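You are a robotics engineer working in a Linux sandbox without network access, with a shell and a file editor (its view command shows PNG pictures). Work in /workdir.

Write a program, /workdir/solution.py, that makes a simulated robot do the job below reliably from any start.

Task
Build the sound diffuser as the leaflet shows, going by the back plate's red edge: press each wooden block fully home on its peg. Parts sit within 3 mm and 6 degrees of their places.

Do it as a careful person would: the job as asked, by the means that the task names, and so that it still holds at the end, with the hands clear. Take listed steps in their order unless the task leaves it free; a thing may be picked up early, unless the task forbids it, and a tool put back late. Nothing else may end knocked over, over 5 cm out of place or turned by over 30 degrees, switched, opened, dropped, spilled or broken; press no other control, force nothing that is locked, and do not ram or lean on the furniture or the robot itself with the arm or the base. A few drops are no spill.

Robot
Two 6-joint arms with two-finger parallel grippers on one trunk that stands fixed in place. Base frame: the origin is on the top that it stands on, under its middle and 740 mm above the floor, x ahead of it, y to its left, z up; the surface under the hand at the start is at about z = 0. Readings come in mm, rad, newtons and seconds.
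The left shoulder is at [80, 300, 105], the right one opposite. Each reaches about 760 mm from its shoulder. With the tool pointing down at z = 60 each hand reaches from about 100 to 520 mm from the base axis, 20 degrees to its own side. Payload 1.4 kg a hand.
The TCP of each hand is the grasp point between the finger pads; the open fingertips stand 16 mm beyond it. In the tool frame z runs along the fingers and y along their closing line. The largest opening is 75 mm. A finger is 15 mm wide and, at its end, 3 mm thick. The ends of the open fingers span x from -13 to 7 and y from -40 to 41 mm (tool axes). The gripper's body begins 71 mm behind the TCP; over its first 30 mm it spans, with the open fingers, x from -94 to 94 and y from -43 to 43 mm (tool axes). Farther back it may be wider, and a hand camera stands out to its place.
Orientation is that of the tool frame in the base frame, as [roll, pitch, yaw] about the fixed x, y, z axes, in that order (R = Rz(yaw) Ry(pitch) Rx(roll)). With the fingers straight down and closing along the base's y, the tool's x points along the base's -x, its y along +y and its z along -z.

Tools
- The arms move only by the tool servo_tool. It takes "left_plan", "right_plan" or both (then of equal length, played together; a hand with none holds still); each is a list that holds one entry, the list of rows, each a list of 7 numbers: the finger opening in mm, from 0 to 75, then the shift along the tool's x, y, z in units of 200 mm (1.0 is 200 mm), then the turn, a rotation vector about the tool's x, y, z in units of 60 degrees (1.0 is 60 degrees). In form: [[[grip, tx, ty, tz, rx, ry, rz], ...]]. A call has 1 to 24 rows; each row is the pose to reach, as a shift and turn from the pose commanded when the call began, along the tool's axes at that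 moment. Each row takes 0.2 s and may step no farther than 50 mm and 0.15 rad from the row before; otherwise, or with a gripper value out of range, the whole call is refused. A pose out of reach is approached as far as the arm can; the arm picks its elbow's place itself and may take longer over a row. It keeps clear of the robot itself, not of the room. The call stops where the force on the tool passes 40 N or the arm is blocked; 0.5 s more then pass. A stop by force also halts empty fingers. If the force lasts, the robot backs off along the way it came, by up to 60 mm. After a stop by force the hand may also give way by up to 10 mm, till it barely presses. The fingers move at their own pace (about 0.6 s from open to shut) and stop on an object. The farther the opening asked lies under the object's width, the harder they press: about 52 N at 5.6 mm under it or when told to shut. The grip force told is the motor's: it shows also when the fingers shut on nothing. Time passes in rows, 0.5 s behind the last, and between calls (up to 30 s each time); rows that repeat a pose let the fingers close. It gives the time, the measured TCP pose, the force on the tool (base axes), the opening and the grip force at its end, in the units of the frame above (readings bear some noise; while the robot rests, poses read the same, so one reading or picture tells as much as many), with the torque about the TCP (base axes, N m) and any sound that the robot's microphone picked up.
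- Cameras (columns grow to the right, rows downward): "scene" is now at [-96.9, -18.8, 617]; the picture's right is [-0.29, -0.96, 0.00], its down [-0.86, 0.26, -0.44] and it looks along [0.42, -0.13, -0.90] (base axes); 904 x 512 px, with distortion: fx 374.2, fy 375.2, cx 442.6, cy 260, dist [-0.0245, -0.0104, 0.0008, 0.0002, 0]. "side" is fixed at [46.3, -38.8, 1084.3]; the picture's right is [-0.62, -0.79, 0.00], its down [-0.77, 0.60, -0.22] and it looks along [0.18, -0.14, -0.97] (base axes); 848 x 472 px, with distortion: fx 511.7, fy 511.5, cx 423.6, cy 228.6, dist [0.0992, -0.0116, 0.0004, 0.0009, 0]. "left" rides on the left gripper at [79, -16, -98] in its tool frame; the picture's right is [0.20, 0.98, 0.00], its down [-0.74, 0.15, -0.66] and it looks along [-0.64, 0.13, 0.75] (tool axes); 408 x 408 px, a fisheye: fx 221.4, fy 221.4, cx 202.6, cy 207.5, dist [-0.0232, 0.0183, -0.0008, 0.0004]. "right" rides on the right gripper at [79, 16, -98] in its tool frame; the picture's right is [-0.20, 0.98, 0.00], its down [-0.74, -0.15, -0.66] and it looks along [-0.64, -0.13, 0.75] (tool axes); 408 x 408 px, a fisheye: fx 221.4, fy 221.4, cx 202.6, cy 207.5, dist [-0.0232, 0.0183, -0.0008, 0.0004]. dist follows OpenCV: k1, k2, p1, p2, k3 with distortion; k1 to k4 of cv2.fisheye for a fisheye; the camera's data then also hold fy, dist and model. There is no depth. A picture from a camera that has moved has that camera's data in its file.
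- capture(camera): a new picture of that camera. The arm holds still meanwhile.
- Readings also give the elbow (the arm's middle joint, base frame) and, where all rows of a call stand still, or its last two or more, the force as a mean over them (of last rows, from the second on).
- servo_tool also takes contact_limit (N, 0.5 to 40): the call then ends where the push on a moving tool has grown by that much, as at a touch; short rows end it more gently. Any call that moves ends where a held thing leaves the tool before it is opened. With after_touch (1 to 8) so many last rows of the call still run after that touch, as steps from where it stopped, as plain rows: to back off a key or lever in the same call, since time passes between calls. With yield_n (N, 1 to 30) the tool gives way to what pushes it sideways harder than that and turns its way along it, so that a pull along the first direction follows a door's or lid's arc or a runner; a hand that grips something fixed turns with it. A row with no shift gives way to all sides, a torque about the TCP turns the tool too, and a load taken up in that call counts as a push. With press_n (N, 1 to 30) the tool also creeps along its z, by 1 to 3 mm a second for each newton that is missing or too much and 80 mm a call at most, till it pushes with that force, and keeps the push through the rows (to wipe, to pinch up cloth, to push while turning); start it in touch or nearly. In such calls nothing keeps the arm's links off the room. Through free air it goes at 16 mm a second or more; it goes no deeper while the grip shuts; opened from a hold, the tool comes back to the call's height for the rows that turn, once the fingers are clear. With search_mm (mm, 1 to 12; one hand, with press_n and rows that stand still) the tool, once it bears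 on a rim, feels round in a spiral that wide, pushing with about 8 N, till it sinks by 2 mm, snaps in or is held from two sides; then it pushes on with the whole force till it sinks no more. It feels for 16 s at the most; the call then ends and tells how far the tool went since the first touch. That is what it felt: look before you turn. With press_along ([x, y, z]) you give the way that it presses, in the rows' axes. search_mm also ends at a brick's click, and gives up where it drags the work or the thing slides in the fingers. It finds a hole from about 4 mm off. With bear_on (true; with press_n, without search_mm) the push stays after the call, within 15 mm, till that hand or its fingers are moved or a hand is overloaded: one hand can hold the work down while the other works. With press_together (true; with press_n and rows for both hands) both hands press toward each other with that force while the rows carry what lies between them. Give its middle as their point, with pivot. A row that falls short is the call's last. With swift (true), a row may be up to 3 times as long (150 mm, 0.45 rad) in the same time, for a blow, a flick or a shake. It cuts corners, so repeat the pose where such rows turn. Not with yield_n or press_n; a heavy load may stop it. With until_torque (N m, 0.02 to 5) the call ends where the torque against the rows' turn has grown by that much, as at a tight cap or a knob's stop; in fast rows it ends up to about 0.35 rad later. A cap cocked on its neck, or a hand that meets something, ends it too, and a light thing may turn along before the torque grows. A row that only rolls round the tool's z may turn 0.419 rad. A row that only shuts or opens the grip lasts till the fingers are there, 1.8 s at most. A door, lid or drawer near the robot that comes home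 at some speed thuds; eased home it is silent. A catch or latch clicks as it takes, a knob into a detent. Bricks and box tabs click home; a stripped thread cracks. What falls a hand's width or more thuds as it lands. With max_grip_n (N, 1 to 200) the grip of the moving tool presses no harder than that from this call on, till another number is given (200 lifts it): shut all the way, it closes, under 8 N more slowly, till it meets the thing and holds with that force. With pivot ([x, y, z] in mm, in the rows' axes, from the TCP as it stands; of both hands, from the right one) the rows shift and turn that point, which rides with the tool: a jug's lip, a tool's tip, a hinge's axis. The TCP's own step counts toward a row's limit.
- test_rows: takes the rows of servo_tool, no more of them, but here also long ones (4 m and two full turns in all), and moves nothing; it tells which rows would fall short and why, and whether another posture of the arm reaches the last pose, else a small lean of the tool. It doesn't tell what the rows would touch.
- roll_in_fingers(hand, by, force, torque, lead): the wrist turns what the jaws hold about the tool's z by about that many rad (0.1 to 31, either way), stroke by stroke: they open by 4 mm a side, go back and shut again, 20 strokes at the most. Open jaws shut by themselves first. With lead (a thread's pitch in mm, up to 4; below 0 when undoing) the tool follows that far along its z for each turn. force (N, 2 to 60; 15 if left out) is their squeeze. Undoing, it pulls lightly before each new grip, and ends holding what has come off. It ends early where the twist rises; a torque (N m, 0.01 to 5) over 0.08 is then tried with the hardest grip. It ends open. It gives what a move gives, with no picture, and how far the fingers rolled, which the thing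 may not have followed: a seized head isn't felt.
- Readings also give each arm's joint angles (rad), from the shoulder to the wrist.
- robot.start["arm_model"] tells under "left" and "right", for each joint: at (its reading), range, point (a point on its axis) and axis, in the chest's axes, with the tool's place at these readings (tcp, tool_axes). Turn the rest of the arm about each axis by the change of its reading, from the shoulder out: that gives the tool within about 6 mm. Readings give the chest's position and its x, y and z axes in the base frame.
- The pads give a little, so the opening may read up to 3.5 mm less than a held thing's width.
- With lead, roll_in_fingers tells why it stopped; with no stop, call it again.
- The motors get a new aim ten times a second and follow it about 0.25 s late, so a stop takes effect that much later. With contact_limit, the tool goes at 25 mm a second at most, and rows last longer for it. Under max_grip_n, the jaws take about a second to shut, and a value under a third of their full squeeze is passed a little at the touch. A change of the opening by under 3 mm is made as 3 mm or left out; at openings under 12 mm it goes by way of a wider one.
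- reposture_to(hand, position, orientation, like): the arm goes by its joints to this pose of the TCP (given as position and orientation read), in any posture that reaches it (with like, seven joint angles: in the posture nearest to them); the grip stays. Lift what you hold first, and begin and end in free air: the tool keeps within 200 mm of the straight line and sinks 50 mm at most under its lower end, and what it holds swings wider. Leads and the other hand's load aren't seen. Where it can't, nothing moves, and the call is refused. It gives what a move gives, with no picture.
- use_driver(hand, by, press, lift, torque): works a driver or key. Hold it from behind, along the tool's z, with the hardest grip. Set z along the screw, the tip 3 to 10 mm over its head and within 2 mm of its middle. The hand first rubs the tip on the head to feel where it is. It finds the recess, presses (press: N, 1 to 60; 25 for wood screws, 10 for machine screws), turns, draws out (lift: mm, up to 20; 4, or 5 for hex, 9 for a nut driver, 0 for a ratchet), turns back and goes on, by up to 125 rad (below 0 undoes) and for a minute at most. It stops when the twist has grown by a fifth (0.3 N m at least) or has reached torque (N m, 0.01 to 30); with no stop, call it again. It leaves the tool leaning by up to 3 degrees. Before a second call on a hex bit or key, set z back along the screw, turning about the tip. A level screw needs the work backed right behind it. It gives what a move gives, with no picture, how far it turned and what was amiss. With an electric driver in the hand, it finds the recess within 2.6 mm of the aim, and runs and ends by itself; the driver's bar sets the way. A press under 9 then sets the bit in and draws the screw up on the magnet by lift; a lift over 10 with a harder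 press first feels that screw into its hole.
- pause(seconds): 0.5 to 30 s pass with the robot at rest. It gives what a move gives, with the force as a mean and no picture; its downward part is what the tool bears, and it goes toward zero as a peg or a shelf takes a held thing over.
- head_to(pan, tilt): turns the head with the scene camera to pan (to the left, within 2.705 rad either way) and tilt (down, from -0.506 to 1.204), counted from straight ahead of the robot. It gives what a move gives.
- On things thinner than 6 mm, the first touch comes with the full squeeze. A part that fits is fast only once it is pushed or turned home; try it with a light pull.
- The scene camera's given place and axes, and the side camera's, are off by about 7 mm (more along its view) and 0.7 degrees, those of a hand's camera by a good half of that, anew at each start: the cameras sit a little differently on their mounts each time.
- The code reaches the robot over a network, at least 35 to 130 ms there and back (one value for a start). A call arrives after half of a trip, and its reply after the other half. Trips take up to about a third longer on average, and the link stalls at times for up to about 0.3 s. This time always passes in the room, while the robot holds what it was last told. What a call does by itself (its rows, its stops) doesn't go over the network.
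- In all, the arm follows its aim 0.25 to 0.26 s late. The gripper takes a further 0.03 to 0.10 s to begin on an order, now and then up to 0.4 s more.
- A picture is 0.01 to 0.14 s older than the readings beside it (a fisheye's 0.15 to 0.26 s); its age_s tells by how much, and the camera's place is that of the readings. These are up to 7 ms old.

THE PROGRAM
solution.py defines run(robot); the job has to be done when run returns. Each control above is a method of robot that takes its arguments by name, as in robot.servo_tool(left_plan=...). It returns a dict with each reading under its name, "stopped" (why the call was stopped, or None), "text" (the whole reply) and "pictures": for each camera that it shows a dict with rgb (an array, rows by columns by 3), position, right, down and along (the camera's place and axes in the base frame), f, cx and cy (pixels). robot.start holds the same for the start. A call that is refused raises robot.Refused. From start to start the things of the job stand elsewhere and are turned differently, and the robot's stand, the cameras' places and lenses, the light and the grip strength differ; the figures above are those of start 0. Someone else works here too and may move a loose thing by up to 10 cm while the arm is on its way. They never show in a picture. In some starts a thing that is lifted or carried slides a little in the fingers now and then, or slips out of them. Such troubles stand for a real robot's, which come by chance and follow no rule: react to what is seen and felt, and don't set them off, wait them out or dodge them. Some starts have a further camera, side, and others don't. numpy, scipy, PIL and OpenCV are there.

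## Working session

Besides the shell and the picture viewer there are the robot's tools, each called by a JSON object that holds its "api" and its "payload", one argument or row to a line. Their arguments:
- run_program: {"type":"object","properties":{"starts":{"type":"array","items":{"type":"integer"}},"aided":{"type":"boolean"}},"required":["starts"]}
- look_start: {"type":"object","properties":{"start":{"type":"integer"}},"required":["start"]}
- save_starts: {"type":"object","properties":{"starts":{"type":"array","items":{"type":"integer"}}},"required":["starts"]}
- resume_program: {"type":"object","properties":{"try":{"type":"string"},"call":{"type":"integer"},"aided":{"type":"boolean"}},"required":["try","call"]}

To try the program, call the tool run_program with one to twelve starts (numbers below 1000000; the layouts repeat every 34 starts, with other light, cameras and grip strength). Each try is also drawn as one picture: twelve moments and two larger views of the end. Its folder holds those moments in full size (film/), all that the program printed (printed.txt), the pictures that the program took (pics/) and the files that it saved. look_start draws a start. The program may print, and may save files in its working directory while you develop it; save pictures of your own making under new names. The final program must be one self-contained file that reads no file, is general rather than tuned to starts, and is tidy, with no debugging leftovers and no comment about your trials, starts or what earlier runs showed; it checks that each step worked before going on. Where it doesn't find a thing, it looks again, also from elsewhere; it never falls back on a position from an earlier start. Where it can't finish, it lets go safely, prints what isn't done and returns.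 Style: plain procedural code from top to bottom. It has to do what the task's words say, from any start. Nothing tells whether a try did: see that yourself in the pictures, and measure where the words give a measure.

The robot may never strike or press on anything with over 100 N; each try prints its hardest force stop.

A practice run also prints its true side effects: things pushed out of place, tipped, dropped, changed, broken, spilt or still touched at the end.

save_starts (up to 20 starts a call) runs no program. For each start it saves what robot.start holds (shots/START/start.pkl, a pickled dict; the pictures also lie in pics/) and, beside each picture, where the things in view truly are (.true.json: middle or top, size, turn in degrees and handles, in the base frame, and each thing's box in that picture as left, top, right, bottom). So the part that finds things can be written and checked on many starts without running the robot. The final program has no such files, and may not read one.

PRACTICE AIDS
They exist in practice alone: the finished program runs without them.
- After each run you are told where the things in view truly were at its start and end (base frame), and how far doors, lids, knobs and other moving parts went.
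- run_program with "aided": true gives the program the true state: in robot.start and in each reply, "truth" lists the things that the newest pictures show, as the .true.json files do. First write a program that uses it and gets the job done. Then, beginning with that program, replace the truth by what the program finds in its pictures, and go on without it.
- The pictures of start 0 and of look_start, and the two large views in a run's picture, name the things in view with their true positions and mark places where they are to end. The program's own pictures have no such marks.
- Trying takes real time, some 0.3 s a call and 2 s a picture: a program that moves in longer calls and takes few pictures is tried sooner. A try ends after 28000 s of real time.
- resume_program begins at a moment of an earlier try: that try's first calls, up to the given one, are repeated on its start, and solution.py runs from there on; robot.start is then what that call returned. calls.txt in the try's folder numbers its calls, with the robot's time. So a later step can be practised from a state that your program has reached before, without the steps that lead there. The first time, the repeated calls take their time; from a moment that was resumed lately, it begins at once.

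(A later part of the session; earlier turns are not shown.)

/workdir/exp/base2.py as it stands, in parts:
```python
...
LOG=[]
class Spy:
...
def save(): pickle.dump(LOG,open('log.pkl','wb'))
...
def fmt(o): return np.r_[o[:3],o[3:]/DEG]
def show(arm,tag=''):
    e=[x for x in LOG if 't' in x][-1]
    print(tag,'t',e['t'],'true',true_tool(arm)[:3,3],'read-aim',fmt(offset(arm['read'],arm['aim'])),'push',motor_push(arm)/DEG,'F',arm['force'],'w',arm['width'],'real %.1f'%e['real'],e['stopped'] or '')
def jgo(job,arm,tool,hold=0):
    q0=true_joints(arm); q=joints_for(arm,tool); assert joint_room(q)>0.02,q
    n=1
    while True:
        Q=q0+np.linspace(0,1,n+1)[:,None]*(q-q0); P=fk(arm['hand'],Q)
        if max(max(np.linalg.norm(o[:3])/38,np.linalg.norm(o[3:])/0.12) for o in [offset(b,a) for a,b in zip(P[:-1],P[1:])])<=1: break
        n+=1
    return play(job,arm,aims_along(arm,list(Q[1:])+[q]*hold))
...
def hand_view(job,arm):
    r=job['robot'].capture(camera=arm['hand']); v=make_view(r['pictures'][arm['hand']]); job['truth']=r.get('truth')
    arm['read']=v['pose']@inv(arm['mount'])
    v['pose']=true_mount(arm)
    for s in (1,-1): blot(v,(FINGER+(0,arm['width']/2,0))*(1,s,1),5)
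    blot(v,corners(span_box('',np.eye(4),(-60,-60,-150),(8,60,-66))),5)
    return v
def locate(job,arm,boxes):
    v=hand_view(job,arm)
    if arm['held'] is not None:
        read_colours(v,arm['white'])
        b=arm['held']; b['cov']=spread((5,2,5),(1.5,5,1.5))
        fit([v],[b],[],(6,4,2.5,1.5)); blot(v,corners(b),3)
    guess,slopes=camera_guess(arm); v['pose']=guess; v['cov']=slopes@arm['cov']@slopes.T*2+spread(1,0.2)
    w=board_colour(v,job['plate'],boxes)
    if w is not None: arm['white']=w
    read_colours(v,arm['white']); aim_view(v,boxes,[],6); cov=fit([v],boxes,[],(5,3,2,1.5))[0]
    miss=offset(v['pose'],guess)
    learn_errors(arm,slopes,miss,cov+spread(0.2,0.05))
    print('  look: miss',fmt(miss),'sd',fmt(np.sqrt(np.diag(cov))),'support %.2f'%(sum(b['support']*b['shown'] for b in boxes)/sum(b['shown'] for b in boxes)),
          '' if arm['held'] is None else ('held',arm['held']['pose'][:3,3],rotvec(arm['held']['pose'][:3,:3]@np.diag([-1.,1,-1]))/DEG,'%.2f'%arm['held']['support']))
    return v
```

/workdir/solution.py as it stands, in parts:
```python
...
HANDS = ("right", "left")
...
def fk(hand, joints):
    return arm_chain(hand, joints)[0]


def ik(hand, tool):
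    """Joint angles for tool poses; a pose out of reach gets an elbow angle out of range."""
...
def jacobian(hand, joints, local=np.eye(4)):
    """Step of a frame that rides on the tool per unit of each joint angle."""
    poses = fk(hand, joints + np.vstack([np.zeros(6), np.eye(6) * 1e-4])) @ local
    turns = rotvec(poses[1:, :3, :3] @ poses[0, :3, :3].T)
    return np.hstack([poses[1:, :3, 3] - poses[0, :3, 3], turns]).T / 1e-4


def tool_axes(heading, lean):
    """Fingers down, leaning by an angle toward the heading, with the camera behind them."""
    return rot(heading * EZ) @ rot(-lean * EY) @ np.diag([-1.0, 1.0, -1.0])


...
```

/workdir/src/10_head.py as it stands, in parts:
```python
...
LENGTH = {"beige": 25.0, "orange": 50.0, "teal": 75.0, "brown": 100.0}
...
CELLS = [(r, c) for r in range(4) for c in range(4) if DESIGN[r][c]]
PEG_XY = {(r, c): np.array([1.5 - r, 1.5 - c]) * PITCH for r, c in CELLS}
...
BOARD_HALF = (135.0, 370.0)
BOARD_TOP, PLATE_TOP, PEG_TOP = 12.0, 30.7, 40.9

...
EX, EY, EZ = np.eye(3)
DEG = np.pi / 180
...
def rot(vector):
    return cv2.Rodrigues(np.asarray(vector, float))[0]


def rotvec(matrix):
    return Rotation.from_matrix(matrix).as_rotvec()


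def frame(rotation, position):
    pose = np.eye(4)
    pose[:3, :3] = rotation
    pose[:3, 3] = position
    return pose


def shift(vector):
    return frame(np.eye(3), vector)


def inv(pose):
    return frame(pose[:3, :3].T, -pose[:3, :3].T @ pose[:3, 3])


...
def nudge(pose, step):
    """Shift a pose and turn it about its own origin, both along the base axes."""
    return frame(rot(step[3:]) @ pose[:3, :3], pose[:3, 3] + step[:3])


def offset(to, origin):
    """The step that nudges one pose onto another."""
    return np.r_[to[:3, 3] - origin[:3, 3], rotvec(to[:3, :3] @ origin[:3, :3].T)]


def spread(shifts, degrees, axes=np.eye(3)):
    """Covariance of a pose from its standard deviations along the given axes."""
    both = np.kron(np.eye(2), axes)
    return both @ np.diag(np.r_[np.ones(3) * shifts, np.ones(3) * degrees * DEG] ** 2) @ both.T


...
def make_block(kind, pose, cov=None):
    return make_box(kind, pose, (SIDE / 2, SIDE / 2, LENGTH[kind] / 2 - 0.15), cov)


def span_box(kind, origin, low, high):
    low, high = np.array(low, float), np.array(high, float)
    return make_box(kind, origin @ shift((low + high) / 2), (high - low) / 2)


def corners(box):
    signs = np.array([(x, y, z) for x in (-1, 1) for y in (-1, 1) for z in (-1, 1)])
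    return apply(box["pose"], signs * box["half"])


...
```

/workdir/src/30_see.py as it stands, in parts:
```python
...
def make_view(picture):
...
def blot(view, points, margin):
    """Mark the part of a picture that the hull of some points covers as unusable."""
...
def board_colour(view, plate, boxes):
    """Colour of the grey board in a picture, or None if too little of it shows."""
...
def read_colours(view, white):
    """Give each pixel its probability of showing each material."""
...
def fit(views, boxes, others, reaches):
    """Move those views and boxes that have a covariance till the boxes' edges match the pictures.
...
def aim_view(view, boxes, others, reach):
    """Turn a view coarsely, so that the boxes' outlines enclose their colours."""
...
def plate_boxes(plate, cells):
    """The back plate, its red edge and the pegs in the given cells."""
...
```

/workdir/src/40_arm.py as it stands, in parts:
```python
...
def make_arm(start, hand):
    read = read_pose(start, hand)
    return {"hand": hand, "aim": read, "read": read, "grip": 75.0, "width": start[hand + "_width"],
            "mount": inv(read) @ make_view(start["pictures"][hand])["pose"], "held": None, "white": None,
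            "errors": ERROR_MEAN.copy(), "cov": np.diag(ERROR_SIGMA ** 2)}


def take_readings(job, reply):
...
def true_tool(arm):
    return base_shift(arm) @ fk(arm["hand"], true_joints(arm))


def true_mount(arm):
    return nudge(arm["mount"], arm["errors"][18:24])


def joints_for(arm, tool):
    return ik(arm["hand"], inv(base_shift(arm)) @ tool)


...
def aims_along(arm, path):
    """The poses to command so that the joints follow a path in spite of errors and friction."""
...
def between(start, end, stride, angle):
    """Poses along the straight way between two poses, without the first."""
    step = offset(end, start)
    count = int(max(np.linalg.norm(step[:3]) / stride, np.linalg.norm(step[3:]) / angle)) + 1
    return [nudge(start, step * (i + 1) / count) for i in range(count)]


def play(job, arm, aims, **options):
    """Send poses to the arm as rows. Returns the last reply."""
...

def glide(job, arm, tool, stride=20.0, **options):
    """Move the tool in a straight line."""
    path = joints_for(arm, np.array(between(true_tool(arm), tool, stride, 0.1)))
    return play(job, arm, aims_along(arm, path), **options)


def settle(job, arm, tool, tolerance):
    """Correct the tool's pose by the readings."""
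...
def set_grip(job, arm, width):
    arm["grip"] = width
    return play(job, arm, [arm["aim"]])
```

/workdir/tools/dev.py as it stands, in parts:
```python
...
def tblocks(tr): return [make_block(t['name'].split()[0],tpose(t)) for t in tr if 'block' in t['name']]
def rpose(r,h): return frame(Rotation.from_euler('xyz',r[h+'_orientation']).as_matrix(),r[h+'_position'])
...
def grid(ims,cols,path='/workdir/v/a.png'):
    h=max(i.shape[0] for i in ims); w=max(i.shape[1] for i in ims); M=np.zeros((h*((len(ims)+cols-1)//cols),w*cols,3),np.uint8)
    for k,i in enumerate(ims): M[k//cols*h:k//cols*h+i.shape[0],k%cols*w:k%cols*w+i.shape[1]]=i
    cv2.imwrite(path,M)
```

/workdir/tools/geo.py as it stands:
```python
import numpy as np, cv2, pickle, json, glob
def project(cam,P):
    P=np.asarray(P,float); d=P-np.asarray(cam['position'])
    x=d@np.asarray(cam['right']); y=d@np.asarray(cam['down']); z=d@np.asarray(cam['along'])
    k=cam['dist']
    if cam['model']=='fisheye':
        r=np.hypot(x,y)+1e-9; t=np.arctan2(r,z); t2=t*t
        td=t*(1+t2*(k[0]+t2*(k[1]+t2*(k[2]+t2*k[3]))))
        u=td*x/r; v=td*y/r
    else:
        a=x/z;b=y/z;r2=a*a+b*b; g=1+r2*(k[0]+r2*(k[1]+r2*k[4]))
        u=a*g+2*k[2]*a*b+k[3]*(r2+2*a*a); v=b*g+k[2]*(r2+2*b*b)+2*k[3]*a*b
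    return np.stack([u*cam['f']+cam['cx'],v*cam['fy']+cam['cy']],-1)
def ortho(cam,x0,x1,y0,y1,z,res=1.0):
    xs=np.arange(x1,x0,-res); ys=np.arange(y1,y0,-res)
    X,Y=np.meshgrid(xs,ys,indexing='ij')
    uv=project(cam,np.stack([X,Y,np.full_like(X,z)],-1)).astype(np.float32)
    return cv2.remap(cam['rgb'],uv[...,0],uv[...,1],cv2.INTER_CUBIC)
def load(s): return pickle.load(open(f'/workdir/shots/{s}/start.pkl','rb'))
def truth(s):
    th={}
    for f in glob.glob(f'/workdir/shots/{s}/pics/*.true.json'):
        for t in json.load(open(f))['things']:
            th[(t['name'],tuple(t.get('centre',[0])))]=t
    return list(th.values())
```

View /workdir/v/a.png

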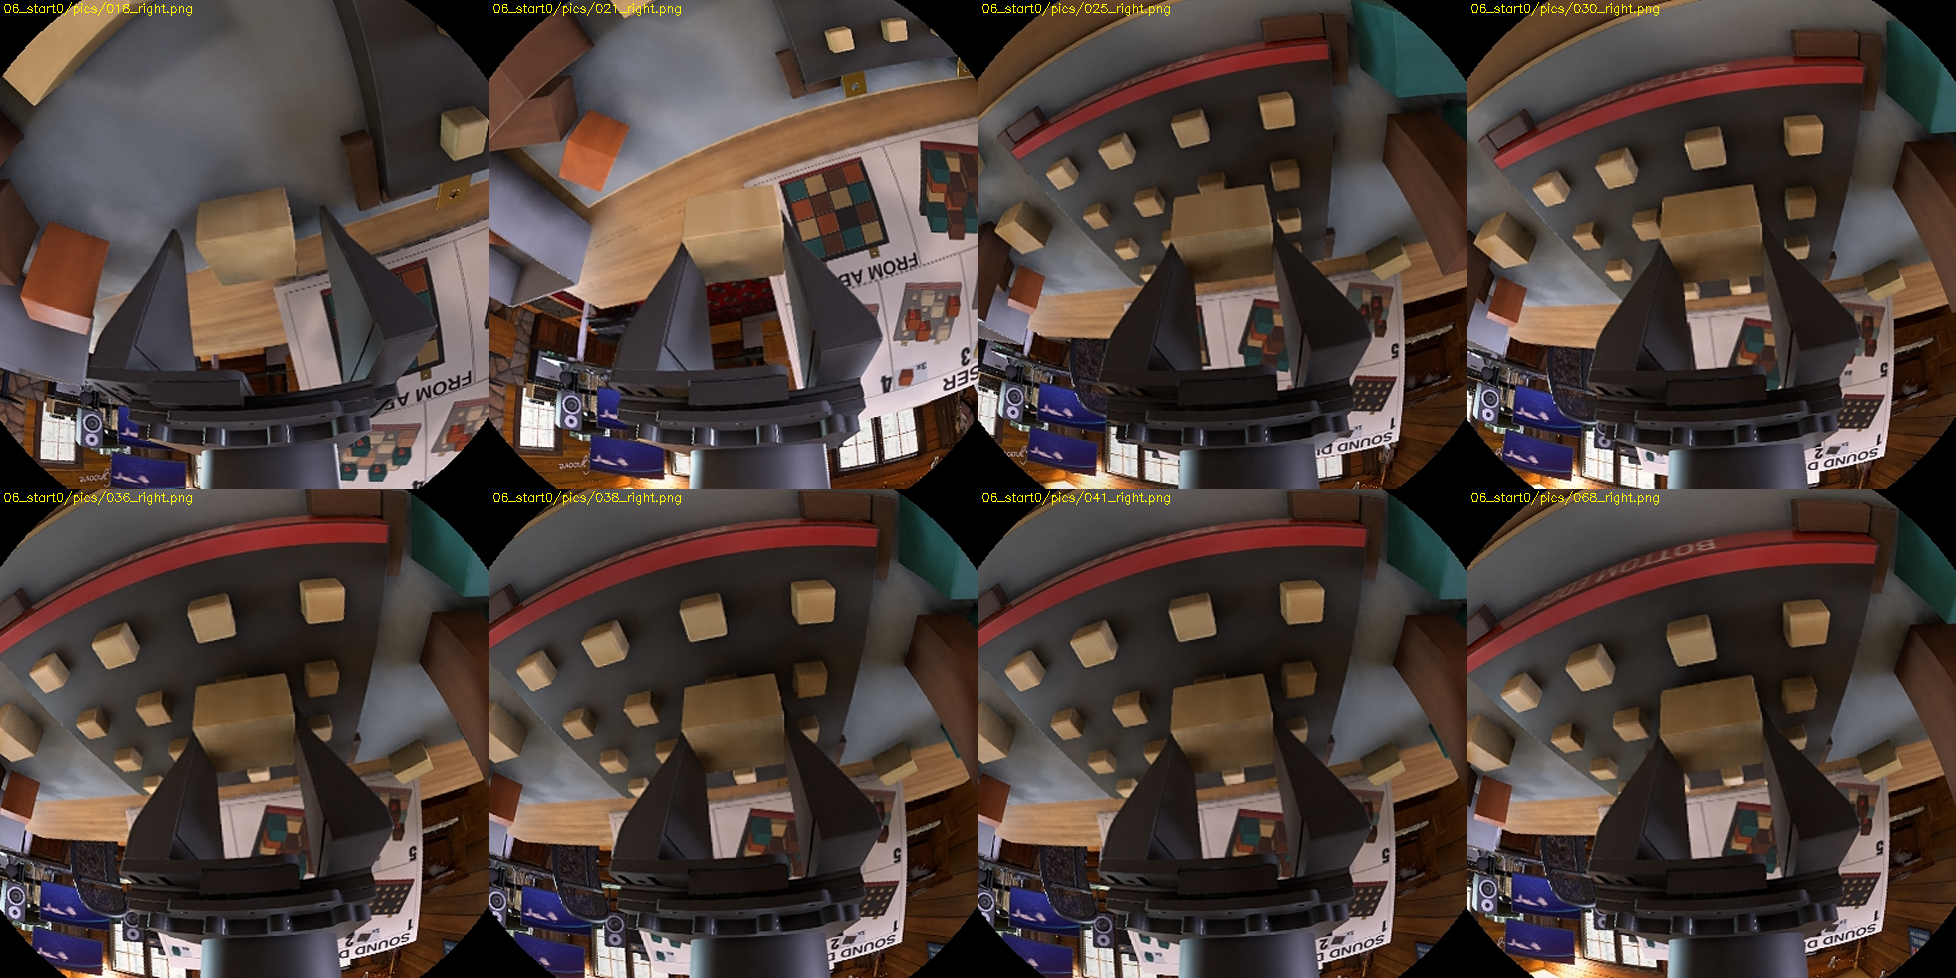

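```bash
cd /workdir && python - <<'E'
exec(open('tools/dev.py').read())
L=pickle.load(open('runs/006_start0/log.pkl','rb'))
print(sum(e.get('real',0) for e in L), sum(e.get('real',0) for e in L if e['call']=='capture'), sum(e['call']=='capture' for e in L))
keys=set()
for e in L:
    for line in e.get('text','').split('\n'): keys.add(line.split(':')[0][:80])
print(keys)
print(set(k for e in L for k in e))
FINGER=np.array([(6,0,16),(-8,0,16),(6,3,16),(6,24,-58),(6,24,-75),(6,0,-75),(-56,0,-70),(-56,24,-70)],float)
ims=[]
mount=inv(rpose(L[0],'right'))@make_view(L[0]['pictures']['right'])['pose']
caps=[e for e in L if e['call']=='capture']
for e in [caps[i] for i in (5,6,7,14,15,20)]:
    v=make_view(e['pictures']['right']); v['pose']=mount
    im=cv2.resize(np.clip(255*(v['rgb'][135:255,140:270,::-1]/255.)**0.7,0,255).astype(np.uint8),None,fx=5,fy=5,interpolation=cv2.INTER_CUBIC)
    ims.append(im)
grid(ims,3)
E
```

```text
296.74887204170227 38.970622539520264 49
{"right joints allow a turn about the tool's z of", 'right_orientation', 'left_mean force', 'chest axes', 'left_width', 'right_joint angles', 'left_moment', 'left_orientation', 'left_finger_force', 'right_contact_force', 'left_contact_force', 'left_joint angles', 'right_position', 'left_position', 'left_elbow', 'right_width', 'head pan, tilt', 'right_finger_force', 'right_elbow', 'chest position', 't', 'right_mean force', 'right_moment', 'taken'}
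{"right joints allow a turn about the tool's z of", 'right_orientation', 'left_mean force', 'chest axes', 'left_width', 'tag', 'right_joint angles', 'left_moment', 'left_orientation', 'left_finger_force', 'text', 'right_contact_force', 'left_contact_force', 'pictures', 'left_joint angles', 'right_position', 'left_position', 'left_elbow', 'right_width', 'head pan, tilt', 'arm_model', 'real', 'right_finger_force', 'stopped', 'right_elbow', 'call', 'chest position', 't', 'aim', 'truth', 'right_mean force', 'right_moment', 'kw', 'taken'}
```

View /workdir/v/a.png

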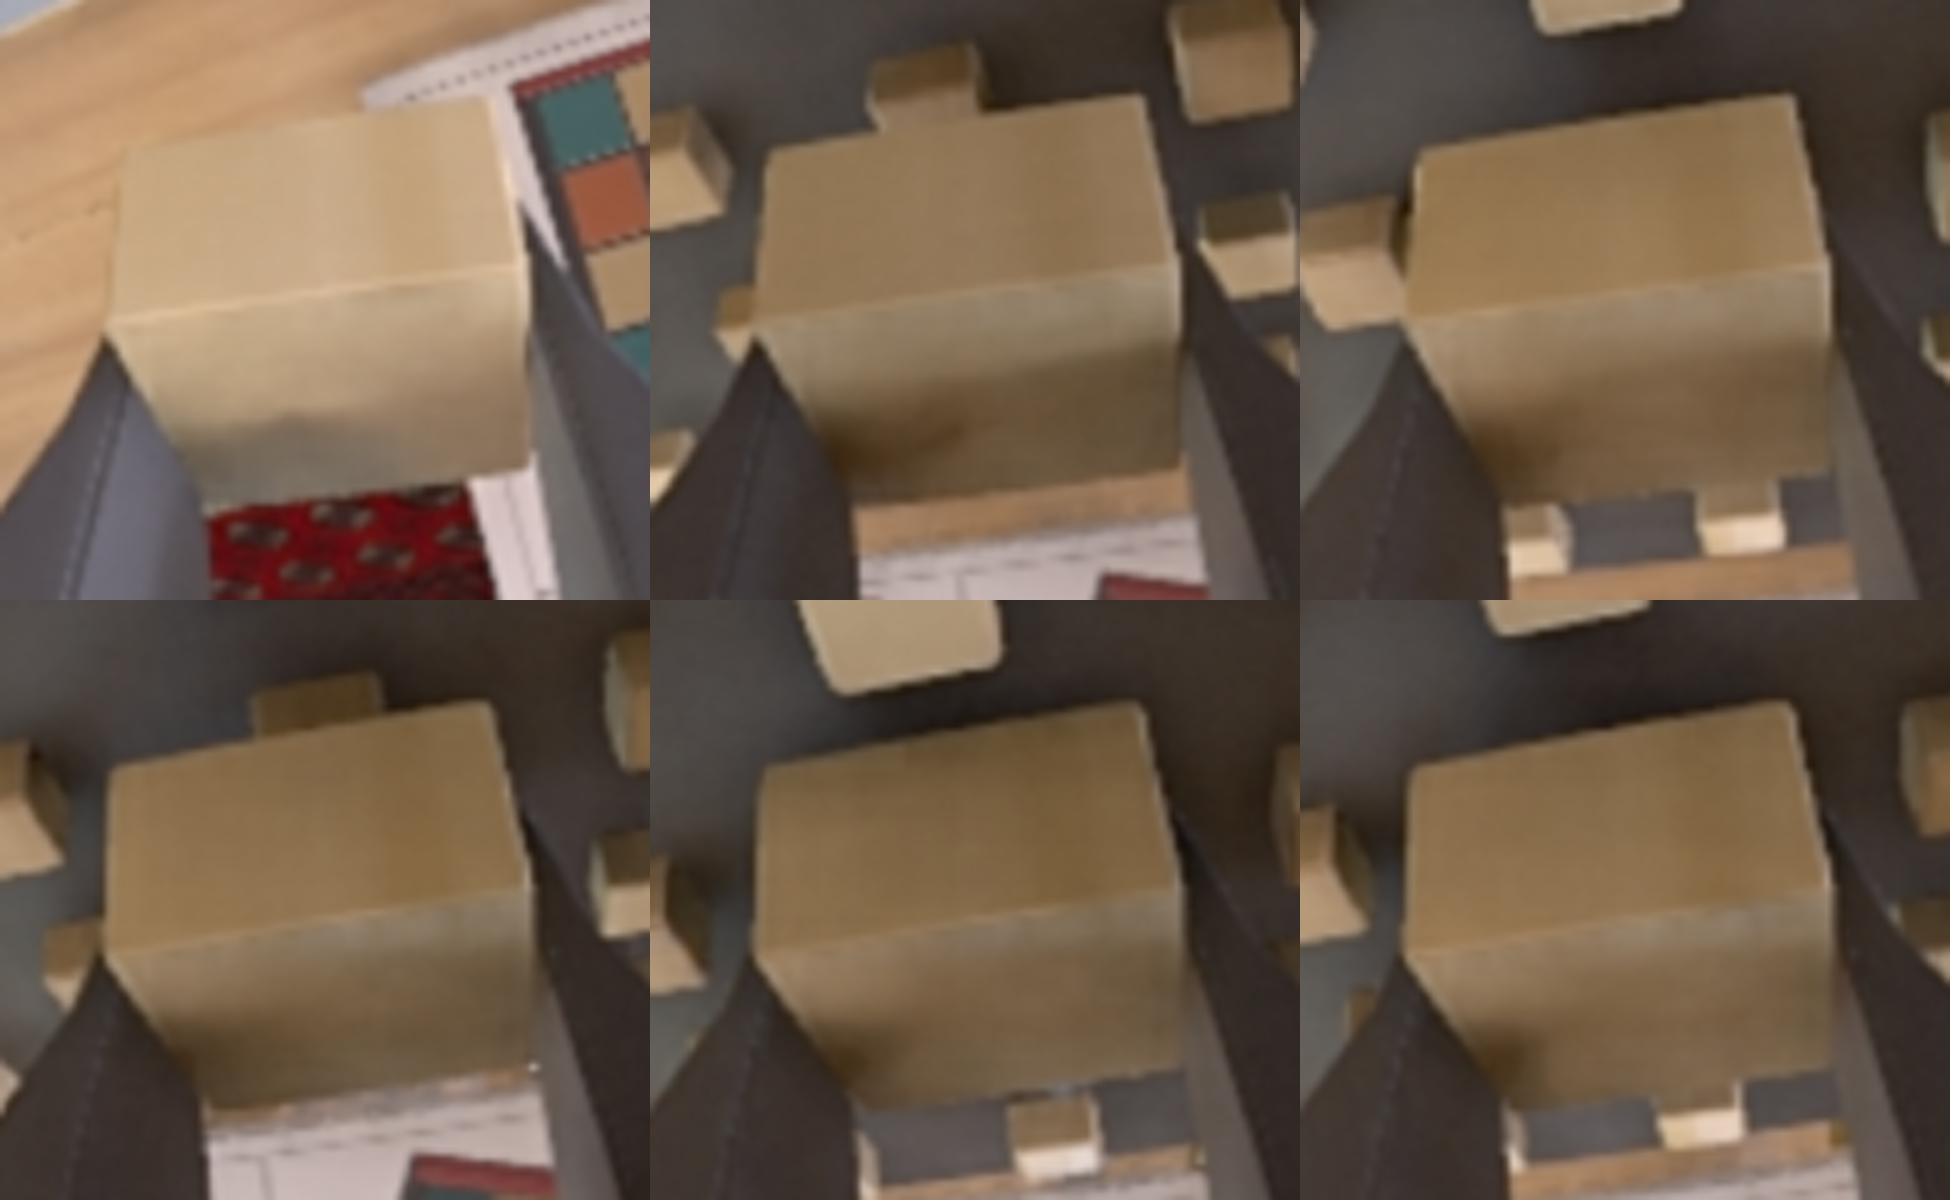

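```bash
cd /workdir && cat > tools/heldtest.py <<'E'
exec(open('tools/dev.py').read())
L=pickle.load(open('runs/006_start0/log.pkl','rb'))
FINGER=np.array([(6,0,16),(-8,0,16),(6,3,16),(6,24,-58),(6,24,-75),(6,0,-75),(-56,0,-70),(-56,24,-70)],float)
mount=inv(rpose(L[0],'right'))@make_view(L[0]['pictures']['right'])['pose']
caps=[e for e in L if e['call']=='capture']
plate=shift([295,-160,0]); PB=plate_boxes(plate,CELLS); TB=[b for b in tblocks(truth(0)) if np.linalg.norm(b['pose'][:2,3]-(398,-329))>5]
held=make_block('beige',frame(rot(14.6*DEG*EY)@np.diag([-1.,1,-1]),[0,0,4]))
seat=plate@shift(np.r_[PEG_XY[2,1],PLATE_TOP+12.5]); white=None; fix=np.eye(4)
np.set_printoptions(precision=1,formatter={'float':lambda x:'%5.1f'%x})
for e in caps[5:34]:
    v=make_view(e['pictures']['right']); given=v['pose']; v['pose']=given@fix
    w=board_colour(v,plate,PB+TB); white=w if w is not None else white
    read_colours(v,white)
    v['pose']=mount; held['cov']=spread(5,5); c=fit([v],[held],[],(6,4,2.5,1.5))[0]
    for s in (1,-1): blot(v,(FINGER+(0,21,0))*(1,s,1),5)
    blot(v,corners(span_box('',np.eye(4),(-60,-60,-150),(8,60,-66))),5); blot(v,corners(held),3)
    v['pose']=given@fix; v['cov']=spread(7,2.5); aim_view(v,PB+TB,[],6); fit([v],PB+TB,[],(5,3,2,1.5)); fix=inv(given)@v['pose']
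    X=v['pose']@inv(mount)@held['pose']
    t=[t for t in e['truth'] if 'beige' in t['name'] and np.linalg.norm(np.array(t['centre'])-X[:3,3])<25]
    o=offset(X,seat)
    print('held',held['pose'][:3,3],rotvec(held['pose'][:3,:3]@np.diag([-1.,1,-1]))/DEG,'%.2f'%held['support'],'sd',np.sqrt(np.diag(c))/np.r_[1,1,1,DEG,DEG,DEG],'ang',o[3:]/DEG,*[('err',X[:3,3]-t[0]['centre'],t[0]['yaw'],t[0]['tilt'])] if t else [])
E
python tools/heldtest.py | sed 's/array//g'
```

```text
held [ -2.2   2.3   4.3] [  1.7  15.1   2.8] 0.79 sd [  0.3   0.1   0.3   0.5   0.3   0.3] ang [ -1.7  -0.6 -15.9] ('err', ([  5.7,  -0.4,  -8.1]), 166.0, 1)
held [ -0.3   2.7   2.7] [  0.0  14.6   1.9] 0.86 sd [  0.2   0.1   0.2   0.4   0.2   0.3] ang [ -1.7  -0.3  -5.0] ('err', ([ -3.6,  -3.2,   8.1]), 175.0, 1)
held [ -0.6   3.0   1.8] [ -0.5  12.8   1.3] 0.81 sd [  0.2   0.1   0.3   0.5   0.4   0.3] ang [ -1.2  -1.1  -1.6] ('err', ([  0.1,   1.5,   1.9]), 178.0, 2)
held [ -0.5   2.6   2.6] [  0.0  14.3   2.3] 0.84 sd [  0.2   0.1   0.2   0.5   0.4   0.3] ang [  1.4  -0.6  -1.6] ('err', ([  0.0,  -0.3,   0.1]), 179.0, 2)
held [ -0.5   2.7   2.5] [  0.0  15.3   1.8] 0.85 sd [  0.2   0.1   0.2   0.4   0.3   0.3] ang [  2.4   1.3   0.5] ('err', ([ -0.1,  -0.3,   0.2]), -179.0, 3)
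held [ -0.5   2.7   2.3] [  0.3  15.8   1.6] 0.85 sd [  0.2   0.1   0.2   0.4   0.3   0.3] ang [  2.2   1.9   0.8] ('err', ([ -0.0,  -0.4,   0.1]), -179.0, 3)
held [ -0.8   2.5   1.6] [  0.8  19.1   1.7] 0.88 sd [  0.2   0.1   0.2   0.4   0.3   0.2] ang [  2.0   4.6   0.9] ('err', ([ -0.5,  -0.4,   0.2]), -178.0, 5)
held [ -0.9   2.5   1.5] [  1.2  19.8   1.6] 0.92 sd [  0.2   0.1   0.2   0.4   0.2   0.3] ang [ -0.8   8.7   0.8] ('err', ([ -0.1,  -0.5,   0.5]), -178.0, 8)
held [ -0.9   2.5   1.5] [  1.2  20.2   1.7] 0.84 sd [  0.2   0.2   0.2   0.5   0.3   0.4] ang [ -0.8   0.9   0.2] ('err', ([ -1.7,  -1.4,  -2.5]), -179.0, 0)
held [ -0.9   2.5   1.4] [  1.3  20.2   1.6] 0.86 sd [  0.2   0.1   0.2   0.4   0.3   0.3] ang [ -0.1  -1.1  -0.6] ('err', ([ -0.9,  -1.3,   1.2]), -179.0, 2)
held [ -0.7   2.5   1.6] [  1.0  18.8   1.8] 0.86 sd [  0.2   0.1   0.2   0.4   0.2   0.3] ang [  0.2   0.1  -0.9] ('err', ([ -0.4,  -0.7,   0.1]), -180.0, 1)
held [ -0.7   2.5   1.6] [  1.1  18.8   1.8] 0.87 sd [  0.2   0.1   0.2   0.4   0.2   0.3] ang [  0.3   0.2  -1.0] ('err', ([ -0.4,  -0.7,   0.1]), -180.0, 1)
held [ -0.6   2.5   1.6] [  1.2  18.8   1.8] 0.85 sd [  0.2   0.1   0.2   0.4   0.3   0.3] ang [  0.6  -0.3  -1.1] ('err', ([ -0.6,   0.2,   0.1]), -180.0, 1)
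held [ -0.6   2.4   1.7] [  1.3  19.0   2.1] 0.82 sd [  0.2   0.1   0.2   0.5   0.3   0.3] ang [  0.1   0.9  -1.9] ('err', ([ -0.8,  -0.7,  -0.0]), 180.0, 1)
held [ -1.1   2.3   1.0] [  1.7  16.8   2.1] 0.84 sd [  0.2   0.1   0.2   0.5   0.3   0.3] ang [  0.4  -0.2  -1.0] ('err', ([  0.0,   0.9,   1.3]), -180.0, 2)
held [ -0.5   2.5   1.6] [  1.1  19.0   1.9] 0.85 sd [  0.2   0.1   0.2   0.4   0.3   0.3] ang [  0.7   1.9  -0.5] ('err', ([ -0.5,  -0.0,   0.6]), -179.0, 3)
held [ -0.6   2.5   1.6] [  1.0  18.9   1.7] 0.83 sd [  0.2   0.1   0.2   0.4   0.3   0.3] ang [  0.9   2.3   0.8] ('err', ([ -0.8,  -0.2,   0.2]), -178.0, 3)
held [ -0.5   2.5   1.5] [  1.0  18.9   1.6] 0.84 sd [  0.2   0.1   0.2   0.4   0.3   0.3] ang [  1.0   2.3   1.0] ('err', ([ -0.8,  -0.2,   0.3]), -178.0, 3)
held [ -0.6   2.5   1.5] [  1.0  18.8   1.6] 0.85 sd [  0.2   0.1   0.2   0.4   0.3   0.2] ang [  1.4   1.8   1.4] ('err', ([ -0.8,  -0.3,   0.3]), -178.0, 3)
held [ -0.9   2.5   1.4] [  1.1  20.0   1.8] 0.84 sd [  0.2   0.1   0.2   0.4   0.3   0.3] ang [  0.1   4.5   1.1] ('err', ([ -0.6,  -0.6,   0.1]), -178.0, 4)
held [ -0.8   2.5   1.4] [  0.8  20.1   1.7] 0.85 sd [  0.2   0.1   0.2   0.5   0.3   0.3] ang [  1.1   1.1   4.8] ('err', ([  0.1,  -1.5,   0.1]), -174.0, 1)
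held [ -0.5   2.7   1.3] [  0.8  18.8   0.9] 0.78 sd [  0.2   0.1   0.2   0.5   0.3   0.4] ang [  0.8  -2.0   6.1] ('err', ([  0.7,  -0.3,   1.0]), -174.0, 1)
held [ -1.0   2.4   0.9] [  1.4  17.0   2.1] 0.83 sd [  0.2   0.1   0.2   0.5   0.3   0.3] ang [  1.0  -3.7   4.3] ('err', ([ -0.2,  -0.1,   1.0]), -174.0, 2)
held [ -1.0   2.4   0.8] [  1.5  17.0   2.1] 0.83 sd [  0.2   0.1   0.2   0.5   0.3   0.3] ang [  1.0  -3.8   4.0] ('err', ([ -0.3,  -1.2,   1.0]), -174.0, 2)
held [ -0.5   2.6   1.0] [  1.1  19.9   1.5] 0.86 sd [  0.2   0.1   0.2   0.4   0.3   0.3] ang [  1.8  -2.0   4.6] ('err', ([ -1.6,  -0.1,   0.4]), -175.0, 2)
held [ -0.9   2.6   0.9] [  0.9  21.4   1.6] 0.90 sd [  0.2   0.1   0.2   0.4   0.3   0.3] ang [  0.4   1.1   4.4] ('err', ([ -0.5,  -0.7,   0.3]), -175.0, 1)
held [ -1.0   2.6   1.2] [  1.0  21.5   1.2] 0.87 sd [  0.2   0.1   0.2   0.5   0.3   0.4] ang [ -0.1  -0.3  -0.4] ('err', ([ -0.4,  -0.7,  -0.3]), -179.0, 1)
held [ -0.6   2.5   1.2] [  1.5  20.1   1.8] 0.84 sd [  0.2   0.1   0.2   0.4   0.2   0.3] ang [  0.3  -2.0  -0.4] ('err', ([ -0.9,   0.3,   0.8]), -179.0, 1)
held [ -1.2   2.4   0.5] [  1.7  18.3   1.7] 0.90 sd [  0.2   0.1   0.2   0.4   0.3   0.3] ang [  0.1  -2.8  -0.6] ('err', ([ -1.1,  -0.4,   0.5]), -179.0, 1)
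```

```bash
cd /workdir && python - <<'E'
exec(open('tools/dev.py').read())
L=pickle.load(open('runs/006_start0/log.pkl','rb'))
caps=[e for e in L if e['call']=='capture']
seen=set()
for e in caps:
    for t in e['truth']:
        if 'block' not in t['name'] and t['name'] not in seen: seen.add(t['name']); print(t)
for i in (5,8,15,17,18): print([t for t in caps[i]['truth'] if 'beige' in t['name'] and abs(t['centre'][1]+138)<20])
print([t for t in L[0]['truth'] if 'beige' in t['name']][:1],[t for t in L[0]['truth'] if 'teal' in t['name']])
for i,e in enumerate(L):
    if 'press_n' in e['kw']: print(i,e['right_position'],e['right_mean force'],end=' | ')
E
cat runs/006_start0/calls.txt | sed -n 40,60p | cut -c1-150
```

```text
{'name': 'diffuser back plate', 'centre': [306.0, -160.0, 27.0], 'size': [200.0, 222.0, 29.0], 'yaw': -90.0, 'tilt': 0, 'foot_top_z': [12.0, 41.0]}
[]
[{'name': 'beige diffuser block', 'centre': [279.0, -133.0, 54.0], 'size': [42.0, 42.0, 25.0], 'yaw': 179.0, 'tilt': 2, 'foot_top_z': [41.0, 67.0]}]
[{'name': 'beige diffuser block', 'centre': [273.0, -137.0, 44.0], 'size': [42.0, 42.0, 25.0], 'yaw': -180.0, 'tilt': 1, 'foot_top_z': [31.0, 57.0]}]
[{'name': 'beige diffuser block', 'centre': [273.0, -138.0, 44.0], 'size': [42.0, 42.0, 25.0], 'yaw': -180.0, 'tilt': 1, 'foot_top_z': [31.0, 57.0]}]
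[{'name': 'beige diffuser block', 'centre': [273.0, -137.0, 48.0], 'size': [42.0, 42.0, 25.0], 'yaw': 180.0, 'tilt': 1, 'foot_top_z': [35.0, 61.0]}]
[{'name': 'beige diffuser block', 'centre': [269.0, -329.0, 25.0], 'size': [42.0, 42.0, 25.0], 'yaw': -88.0, 'tilt': 0, 'foot_top_z': [12.0, 37.0]}] [{'name': 'teal diffuser block', 'centre': [192.0, -1.0, 33.0], 'size': [42.0, 42.0, 75.0], 'yaw': -88.0, 'tilt': 90, 'foot_top_z': [12.0, 54.0]}, {'name': 'teal diffuser block', 'centre': [258.0, 75.0, 33.0], 'size': [42.0, 42.0, 75.0], 'yaw': -94.0, 'tilt': 90, 'foot_top_z': [12.0, 54.0]}, {'name': 'teal diffuser block', 'centre': [385.0, 120.0, 33.0], 'size': [42.0, 42.0, 75.0], 'yaw': -123.0, 'tilt': 90, 'foot_top_z': [12.0, 54.0]}, {'name': 'teal diffuser block', 'centre': [193.0, -409.0, 50.0], 'size': [42.0, 42.0, 75.0], 'yaw': -91.0, 'tilt': 0, 'foot_top_z': [12.0, 87.0]}]
35 [280.1, -136.3, 57.4] [-2.99, -0.77, 16.23] | 37 [279.4, -136.8, 52.8] [-2.45, -0.54, 23.38] | 54 [273.8, -139.9, 46.6] [-3.58, -0.88, 12.93] | 56 [273.0, -140.2, 43.6] [-4.69, -0.53, 24.97] | 73 [270.8, -140.5, 57.0] [-4.97, -1.73, 15.01] | 75 [270.2, -140.7, 53.4] [-5.68, -1.58, 24.81] | 92 [273.9, -140.8, 53.5] [-2.41, -0.91, 14.49] | 94 [273.4, -141.0, 49.9] [-5.39, -2.18, 24.76] | 110 [277.5, -142.1, 55.5] [-4.92, -3.13, 14.54] | 112 [281.9, -139.7, 43.6] [-4.17, -2.28, 21.92] | 129 [279.2, -138.9, 46.2] [-5.57, -3.34, 11.89] | 131 [278.8, -139.1, 43.2] [-7.65, -2.34, 26.14] | 148 [280.8, -139.6, 47.6] [-3.07, -0.79, 13.35] | 150 [280.7, -139.2, 43.7] [-5.18, -1.88, 24.51] | 40 35.2 s reposture_to
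41 35.2 s capture
42 36.3 s servo_tool
43 37.0 s servo_tool
44 37.8 s servo_tool
45 38.5 s servo_tool
46 38.6 s capture
47 39.4 s servo_tool
48 40.2 s servo_tool
49 40.9 s servo_tool
50 41.7 s servo_tool
51 41.7 s capture
52 43.6 s servo_tool
53 43.6 s capture
54 45.9 s servo_tool
55 45.9 s capture
56 48.1 s servo_tool
57 48.2 s capture
58 49.5 s servo_tool
59 50.2 s reposture_to
60 50.2 s capture
```

```bash
cd /workdir && sed -i 's/BOARD_TOP, PLATE_TOP, PEG_TOP = 12.0, 30.7, 40.9/BOARD_TOP, PLATE_TOP, PEG_TOP = 12.0, 30.9, 41.0/' src/10_head.py && python - <<'E'
import re
s=open('src/40_arm.py').read()
s=s.replace('''def glide(job, arm, tool, stride=20.0, **options):
    """Move the tool in a straight line."""
    path = joints_for(arm, np.array(between(true_tool(arm), tool, stride, 0.1)))
    return play(job, arm, aims_along(arm, path), **options)''','''def glide(job, arm, tool, stride=20.0, rest=2, **options):
    """Move the tool in a straight line, and wait for some rows."""
    path = joints_for(arm, np.array(between(true_tool(arm), tool, stride, 0.1) + [tool] * rest))
    return play(job, arm, aims_along(arm, path), **options)''')
open('src/40_arm.py','w').write(s)
s=open('exp/base2.py').read()
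s=s.replace("def jgo(job,arm,tool,hold=0)","def jgo(job,arm,tool,hold=3)")
s=s.replace("""    v['pose']=true_mount(arm)
    for s in (1,-1): blot(v,(FINGER+(0,arm['width']/2,0))*(1,s,1),5)
    blot(v,corners(span_box('',np.eye(4),(-60,-60,-150),(8,60,-66))),5)
    return v""","""    v['pose']=true_mount(arm)
    blot(v,corners(span_box('',np.eye(4),(-60,-60,-150),(8,60,-66))),5)
    return v""")
s=s.replace("""b['cov']=spread((5,2,5),(1.5,5,1.5))
        fit([v],[b],[],(6,4,2.5,1.5)); blot(v,corners(b),3)""","""b['cov']=spread(5,(3,6,3))
        fit([v],[b],[],(6,4,2.5,1.5)); blot(v,corners(b),3)
    for s in (1,-1): blot(v,(FINGER+(0,arm['width']/2,0))*(1,s,1),5)""")
open('exp/base2.py','w').write(s)
E
cat > exp/e4.py <<'E'
STIFF=np.array([80,80,80,10,10,10.])*1000
def run(robot):
    robot=Spy(robot); job={'robot':robot,'arms':{h:make_arm(robot.start,h) for h in HANDS},'plate':shift([295.3,-159.7,0])}; robot.job=job
    take_readings(job,robot.start)
    arm=job['arms']['right']; TB=tblocks(robot.start['truth']); PB=plate_boxes(job['plate'],CELLS)
    def repost(P):
        r=robot.reposture_to(hand='right',position=P[:3,3].tolist(),orientation=Rotation.from_matrix(P[:3,:3]).as_euler('xyz').tolist()); arm['aim']=P; take_readings(job,r); show(arm,'repost')
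    def extra(r):
        known=('t:','left_','right_','chest','head pan','right joints','left joints')
        x=[l for l in r['text'].split('\n') if not l.startswith(known)]
        if x: print('   TEXT',x)
    try:
        jgo(job,arm,frame(tool_axes(0,20*DEG),[220,-480,190]),0)
        jgo(job,arm,frame(tool_axes(0,20*DEG),[330,-260,180])); show(arm); locate(job,arm,PB+TB)
        for kind,xy,yaw,cell in (('beige',(398,-329),-14,(2,1)),('brown',(270,-407),-4,(0,2))):
            b=min(TB,key=lambda b:np.linalg.norm(b['pose'][:2,3]-xy)); L=LENGTH[kind]
            G=frame(tool_axes(yaw*DEG,12*DEG),b['pose'][:3,3]+(0,0,L/2-4))
            up=lambda P,z: frame(P[:3,:3],np.r_[P[:2,3],z])
            jgo(job,arm,frame(tool_axes(yaw*DEG,22*DEG),np.r_[G[:2,3],175]),0); glide(job,arm,shift([0,0,40])@G); show(arm); locate(job,arm,PB+TB)
            glide(job,arm,G); show(arm,'at grasp'); print(G[:3,3])
            set_grip(job,arm,0); show(arm,'shut')
            TB=[x for x in TB if x is not b]
            B=frame(rot(yaw*DEG*EZ),b['pose'][:3,3]); held=inv(true_tool(arm))@B; held[1,3]=0
            arm['held']=make_block(kind,held); locate(job,arm,PB+TB)
            seat=job['plate']@shift(np.r_[PEG_XY[cell],PLATE_TOP+L/2])
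            def where(tag):
                v=locate(job,arm,PB+TB); X=v['pose']@inv(true_mount(arm))@arm['held']['pose']@shift([0,0,-L/2])
                print(tag,'foot-seat',fmt(offset(X,seat@shift([0,0,-L/2]))),[(t['centre'],t['yaw'],t['tilt'],t['foot_top_z']) for t in job['truth'] if kind in t['name'] and np.linalg.norm(np.array(t['centre'])[:2]-seat[:2,3])<20])
            def goal(dx,dy,dz,yaw): return nudge(seat,np.array([dx,dy,dz,0,0,yaw*DEG]))@inv(arm['held']['pose'])
            def bear(aim0,n,rows=5):
                q=ik('right',aim0); J=jacobian('right',q,arm['held']['pose']@shift([0,0,-L/2]))
                r=play(job,arm,[fk('right',q-J[2]*n/STIFF)]*rows); show(arm,'bear %d'%n); print('    mean',r.get('right_mean force'),r['right_moment'],'w',r['right_width']); extra(r)
            if kind=='beige': glide(job,arm,up(G,150),rest=0); jgo(job,arm,goal(0,0,80,0),0)
            else: glide(job,arm,up(G,160),rest=0); jgo(job,arm,goal(-60,-60,40,0),0); jgo(job,arm,goal(0,0,40,0),0)
            glide(job,arm,goal(0,0,25,0)); show(arm); where('hover')
            for dx,dy,yaw,mode in ((0,0,0,'bear'),(3.5,0,0,'search'),(0,3.5,0,'search'),(0,0,0,'final')):
                print('=== trial',kind,dx,dy,yaw,mode); robot.tag='trial'
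                for k in range(3):
                    settle(job,arm,goal(dx,dy,15-k,yaw),0.7); show(arm); where('a')
                if mode=='search':
                    r=robot.servo_tool(right_plan=[[[0,0,0,0,0,0,0]]*4],press_n=15,search_mm=5,press_along=(arm['aim'][:3,:3].T@-EZ).tolist()); take_readings(job,r); show(arm,'search'); extra(r); where('s')
                    repost(shift([0,0,30])@arm['read']); glide(job,arm,goal(0,0,20,0)); show(arm); where('e')
                    continue
                glide(job,arm,goal(dx,dy,0,yaw),stride=3); show(arm,'down'); extra(LOG[-1]); where('c')
                aim0=arm['aim']
                for n in ((5,10,20,30,36,42,10,0,-4,-8,-12,-18,-25) if mode=='bear' else (10,25,10,0)):
                    bear(aim0,n)
                    if n in (10,42,-8,-25): where('d')
                    if n<0 and (arm['read'][2,3]-aim0[2,3])>14: break
                if mode=='bear': glide(job,arm,goal(0,0,20,0)); show(arm); where('e')
            set_grip(job,arm,56); TB.append(make_block(kind,seat)); PB=plate_boxes(job['plate'],[c for c in CELLS if c!=cell]); arm['held']=None
            glide(job,arm,shift([0,0,35])@true_tool(arm)); locate(job,arm,PB+TB); print([t for t in job['truth'] if kind in t['name'] and np.linalg.norm(np.array(t['centre'])[:2]-seat[:2,3])<20])
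            glide(job,arm,frame(tool_axes(0,22*DEG),np.r_[seat[:2,3],175]),rest=0); set_grip(job,arm,75)
    finally: save()
E
cat src/*.py exp/base2.py exp/e4.py > solution.py
```

```text
(no output)
```

{"api": "run_program", "payload": {
  "starts": [0],
  "aided": true
}}

```text
start 0: the program crashed; ended at 167 s after 130 calls; force stops 1, the hardest at 40 N; side effects: none; picture: runs/007_start0/film.png
truly, at the start (base frame, mm): orange diffuser block middle [363.0, -438.0, 37.0], turned -61.0 degrees; brown diffuser block middle [269.0, 8.0, 62.0], turned -87.0 degrees; beige diffuser block middle [269.0, -329.0, 25.0], turned -88.0 degrees; teal diffuser block middle [192.0, -1.0, 33.0], turned -88.0 degrees; teal diffuser block middle [258.0, 75.0, 33.0], turned -94.0 degrees; beige diffuser block middle [171.0, -331.0, 25.0], turned -20.0 degrees; brown diffuser block middle [270.0, -407.0, 62.0], turned -94.0 degrees; orange diffuser block middle [175.0, 73.0, 37.0], turned -107.0 degrees; brown diffuser block middle [290.0, -474.0, 33.0], turned 62.0 degrees; orange diffuser block middle [193.0, -487.0, 37.0], turned -89.0 degrees; beige diffuser block middle [428.0, 27.0, 25.0], turned 36.0 degrees; beige diffuser block middle [398.0, -329.0, 25.0], turned 166.0 degrees; teal diffuser block middle [385.0, 120.0, 33.0], turned -123.0 degrees; brown diffuser block middle [195.0, 169.0, 62.0], turned -88.0 degrees; teal diffuser block middle [193.0, -409.0, 50.0], turned -91.0 degrees; orange t-shirt middle [306.0, -685.0, 36.0], its own corners (two of the hem, then the upper outer ends) [[310.0, -764.0, 5.0], [302.0, -692.0, 5.0], [404.0, -636.0, 5.0], [229.0, -740.0, 5.0]], the middle of its top edge [329.0, -601.0, 9.0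], 20% lying open
truly, at the end (base frame, mm): orange diffuser block middle [363.0, -438.0, 37.0], turned -61.0 degrees; brown diffuser block middle [270.0, 8.0, 62.0], turned -87.0 degrees; beige diffuser block middle [269.0, -329.0, 25.0], turned -88.0 degrees; teal diffuser block middle [192.0, -1.0, 33.0], turned -90.0 degrees; teal diffuser block middle [258.0, 75.0, 33.0], turned -95.0 degrees; beige diffuser block middle [171.0, -331.0, 25.0], turned -20.0 degrees; brown diffuser block middle [270.0, -407.0, 62.0], turned -94.0 degrees; orange diffuser block middle [175.0, 73.0, 37.0], turned -107.0 degrees; brown diffuser block middle [290.0, -474.0, 33.0], turned 65.0 degrees; orange diffuser block middle [193.0, -487.0, 37.0], turned -89.0 degrees; beige diffuser block middle [428.0, 27.0, 25.0], turned 36.0 degrees; beige diffuser block middle [261.0, -138.0, 49.0], turned 172.0 degrees; teal diffuser block middle [385.0, 120.0, 33.0], turned -125.0 degrees; brown diffuser block middle [195.0, 169.0, 62.0], turned -88.0 degrees; teal diffuser block middle [193.0, -409.0, 50.0], turned -91.0 degrees; diffuser back plate middle [290.0, -166.0, 31.0], turned -100.0 degrees
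XT ['stops so far: 1, the hardest at 40 N']
  look: miss [-4.8 -5.6  3.5 -1.8  0.8 -0.1] sd [0.3 0.4 0.6 0.1 0.2 0.1] support 0.10 
[{'name': 'beige diffuser block', 'centre': [261.0, -138.0, 49.0], 'size': [42.0, 42.0, 25.0], 'yaw': 172.0, 'tilt': 3, 'foot_top_z': [36.0, 63.0]}]
 t 155.3 true [ 271.2 -409.4  146.9] read-aim [ 1.3  0.1 -0.7  0.1 -1.   0.2] push [ 0.3  0.6 -0.7  0.9 -0.7  0.3] F [-1.2 -1.5 -2. ] w 75.0 real 1.0 
  look: miss [-5.3  9.5  0.5  3.5 -1.8 -1.3] sd [0.8 0.3 0.5 0.1 0.2 0.1] support 0.16 
at grasp t 157.0 true [ 270.3 -407.2  107.4] read-aim [-1.4  0.5  5.4  0.4 -0.5  0.4] push [ 0.5  0.4  0.9 -1.1 -0.9  0.7] F [-0.8 -0.5  1.7] w 75.0 real 1.1 
[ 270. -407.  108.]
shut t 158.2 true [ 270.2 -407.4  106.7] read-aim [-1.1  0.2  4.8  0.3 -0.6  0.1] push [ 0.5  0.4  0.7 -0.8 -0.7  0.5] F [-0.8 -0.6  2.2] w 0.0 real 0.7 
  look: miss [-3.   2.1  0.6  0.8 -0.1  0.4] sd [0.4 0.6 0.5 0.1 0.2 0.1] support 0.13 ('held', array([11.4,  1. , 48.9]), array([-0.3, 15.2, -0.1]), '0.44')
 t 163.3 true [ 356.7 -180.   154. ] read-aim [ 2.7 -6.4 -4.3 -1.4  1.1 -0.3] push [ 1.4  3.6 -5.   5.  -0.5  4.7] F [4.3 1.7 3.5] w 0.0 real 0.9 
  look: miss [-6.9  1.2  5.1 -0.9  0.6 -0.1] sd [1.  0.6 0.7 0.1 0.3 0.1] support 0.14 ('held', array([13.3, -0.3, 49.3]), array([ 0.7, 20.9,  0.9]), '0.28')
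hover foot-seat [-20.8   0.5  27.   -1.2   7.1  -2. ] []
=== trial brown 0 0 0 bear
Traceback (most recent call last):
  File "solution.py", line 722, in run
    settle(job,arm,goal(dx,dy,15-k,yaw),0.7); show(arm); where('a')
    ~~~~~~^^^^^^^^^^^^^^^^^^^^^^^^^^^^^^^^^^
  File "solution.py", line 625, in settle
    glide(job, arm, tool)
    ~~~~~^^^^^^^^^^^^^^^^
  File "solution.py", line 616, in glide
    return play(job, arm, aims_along(arm, path), **options)
  File "solution.py", line 604, in play
    reply = job["robot"].servo_tool(**{arm["hand"] + "_plan": [rows]}, **options)
  File "solution.py", line 638, in f
    t=time.time(); r=getattr(s.r,name)(**kw)
                     ~~~~~~~~~~~~~~~~~^^^^^^
Refused: row 1 steps farther than a row can; nothing moved
```

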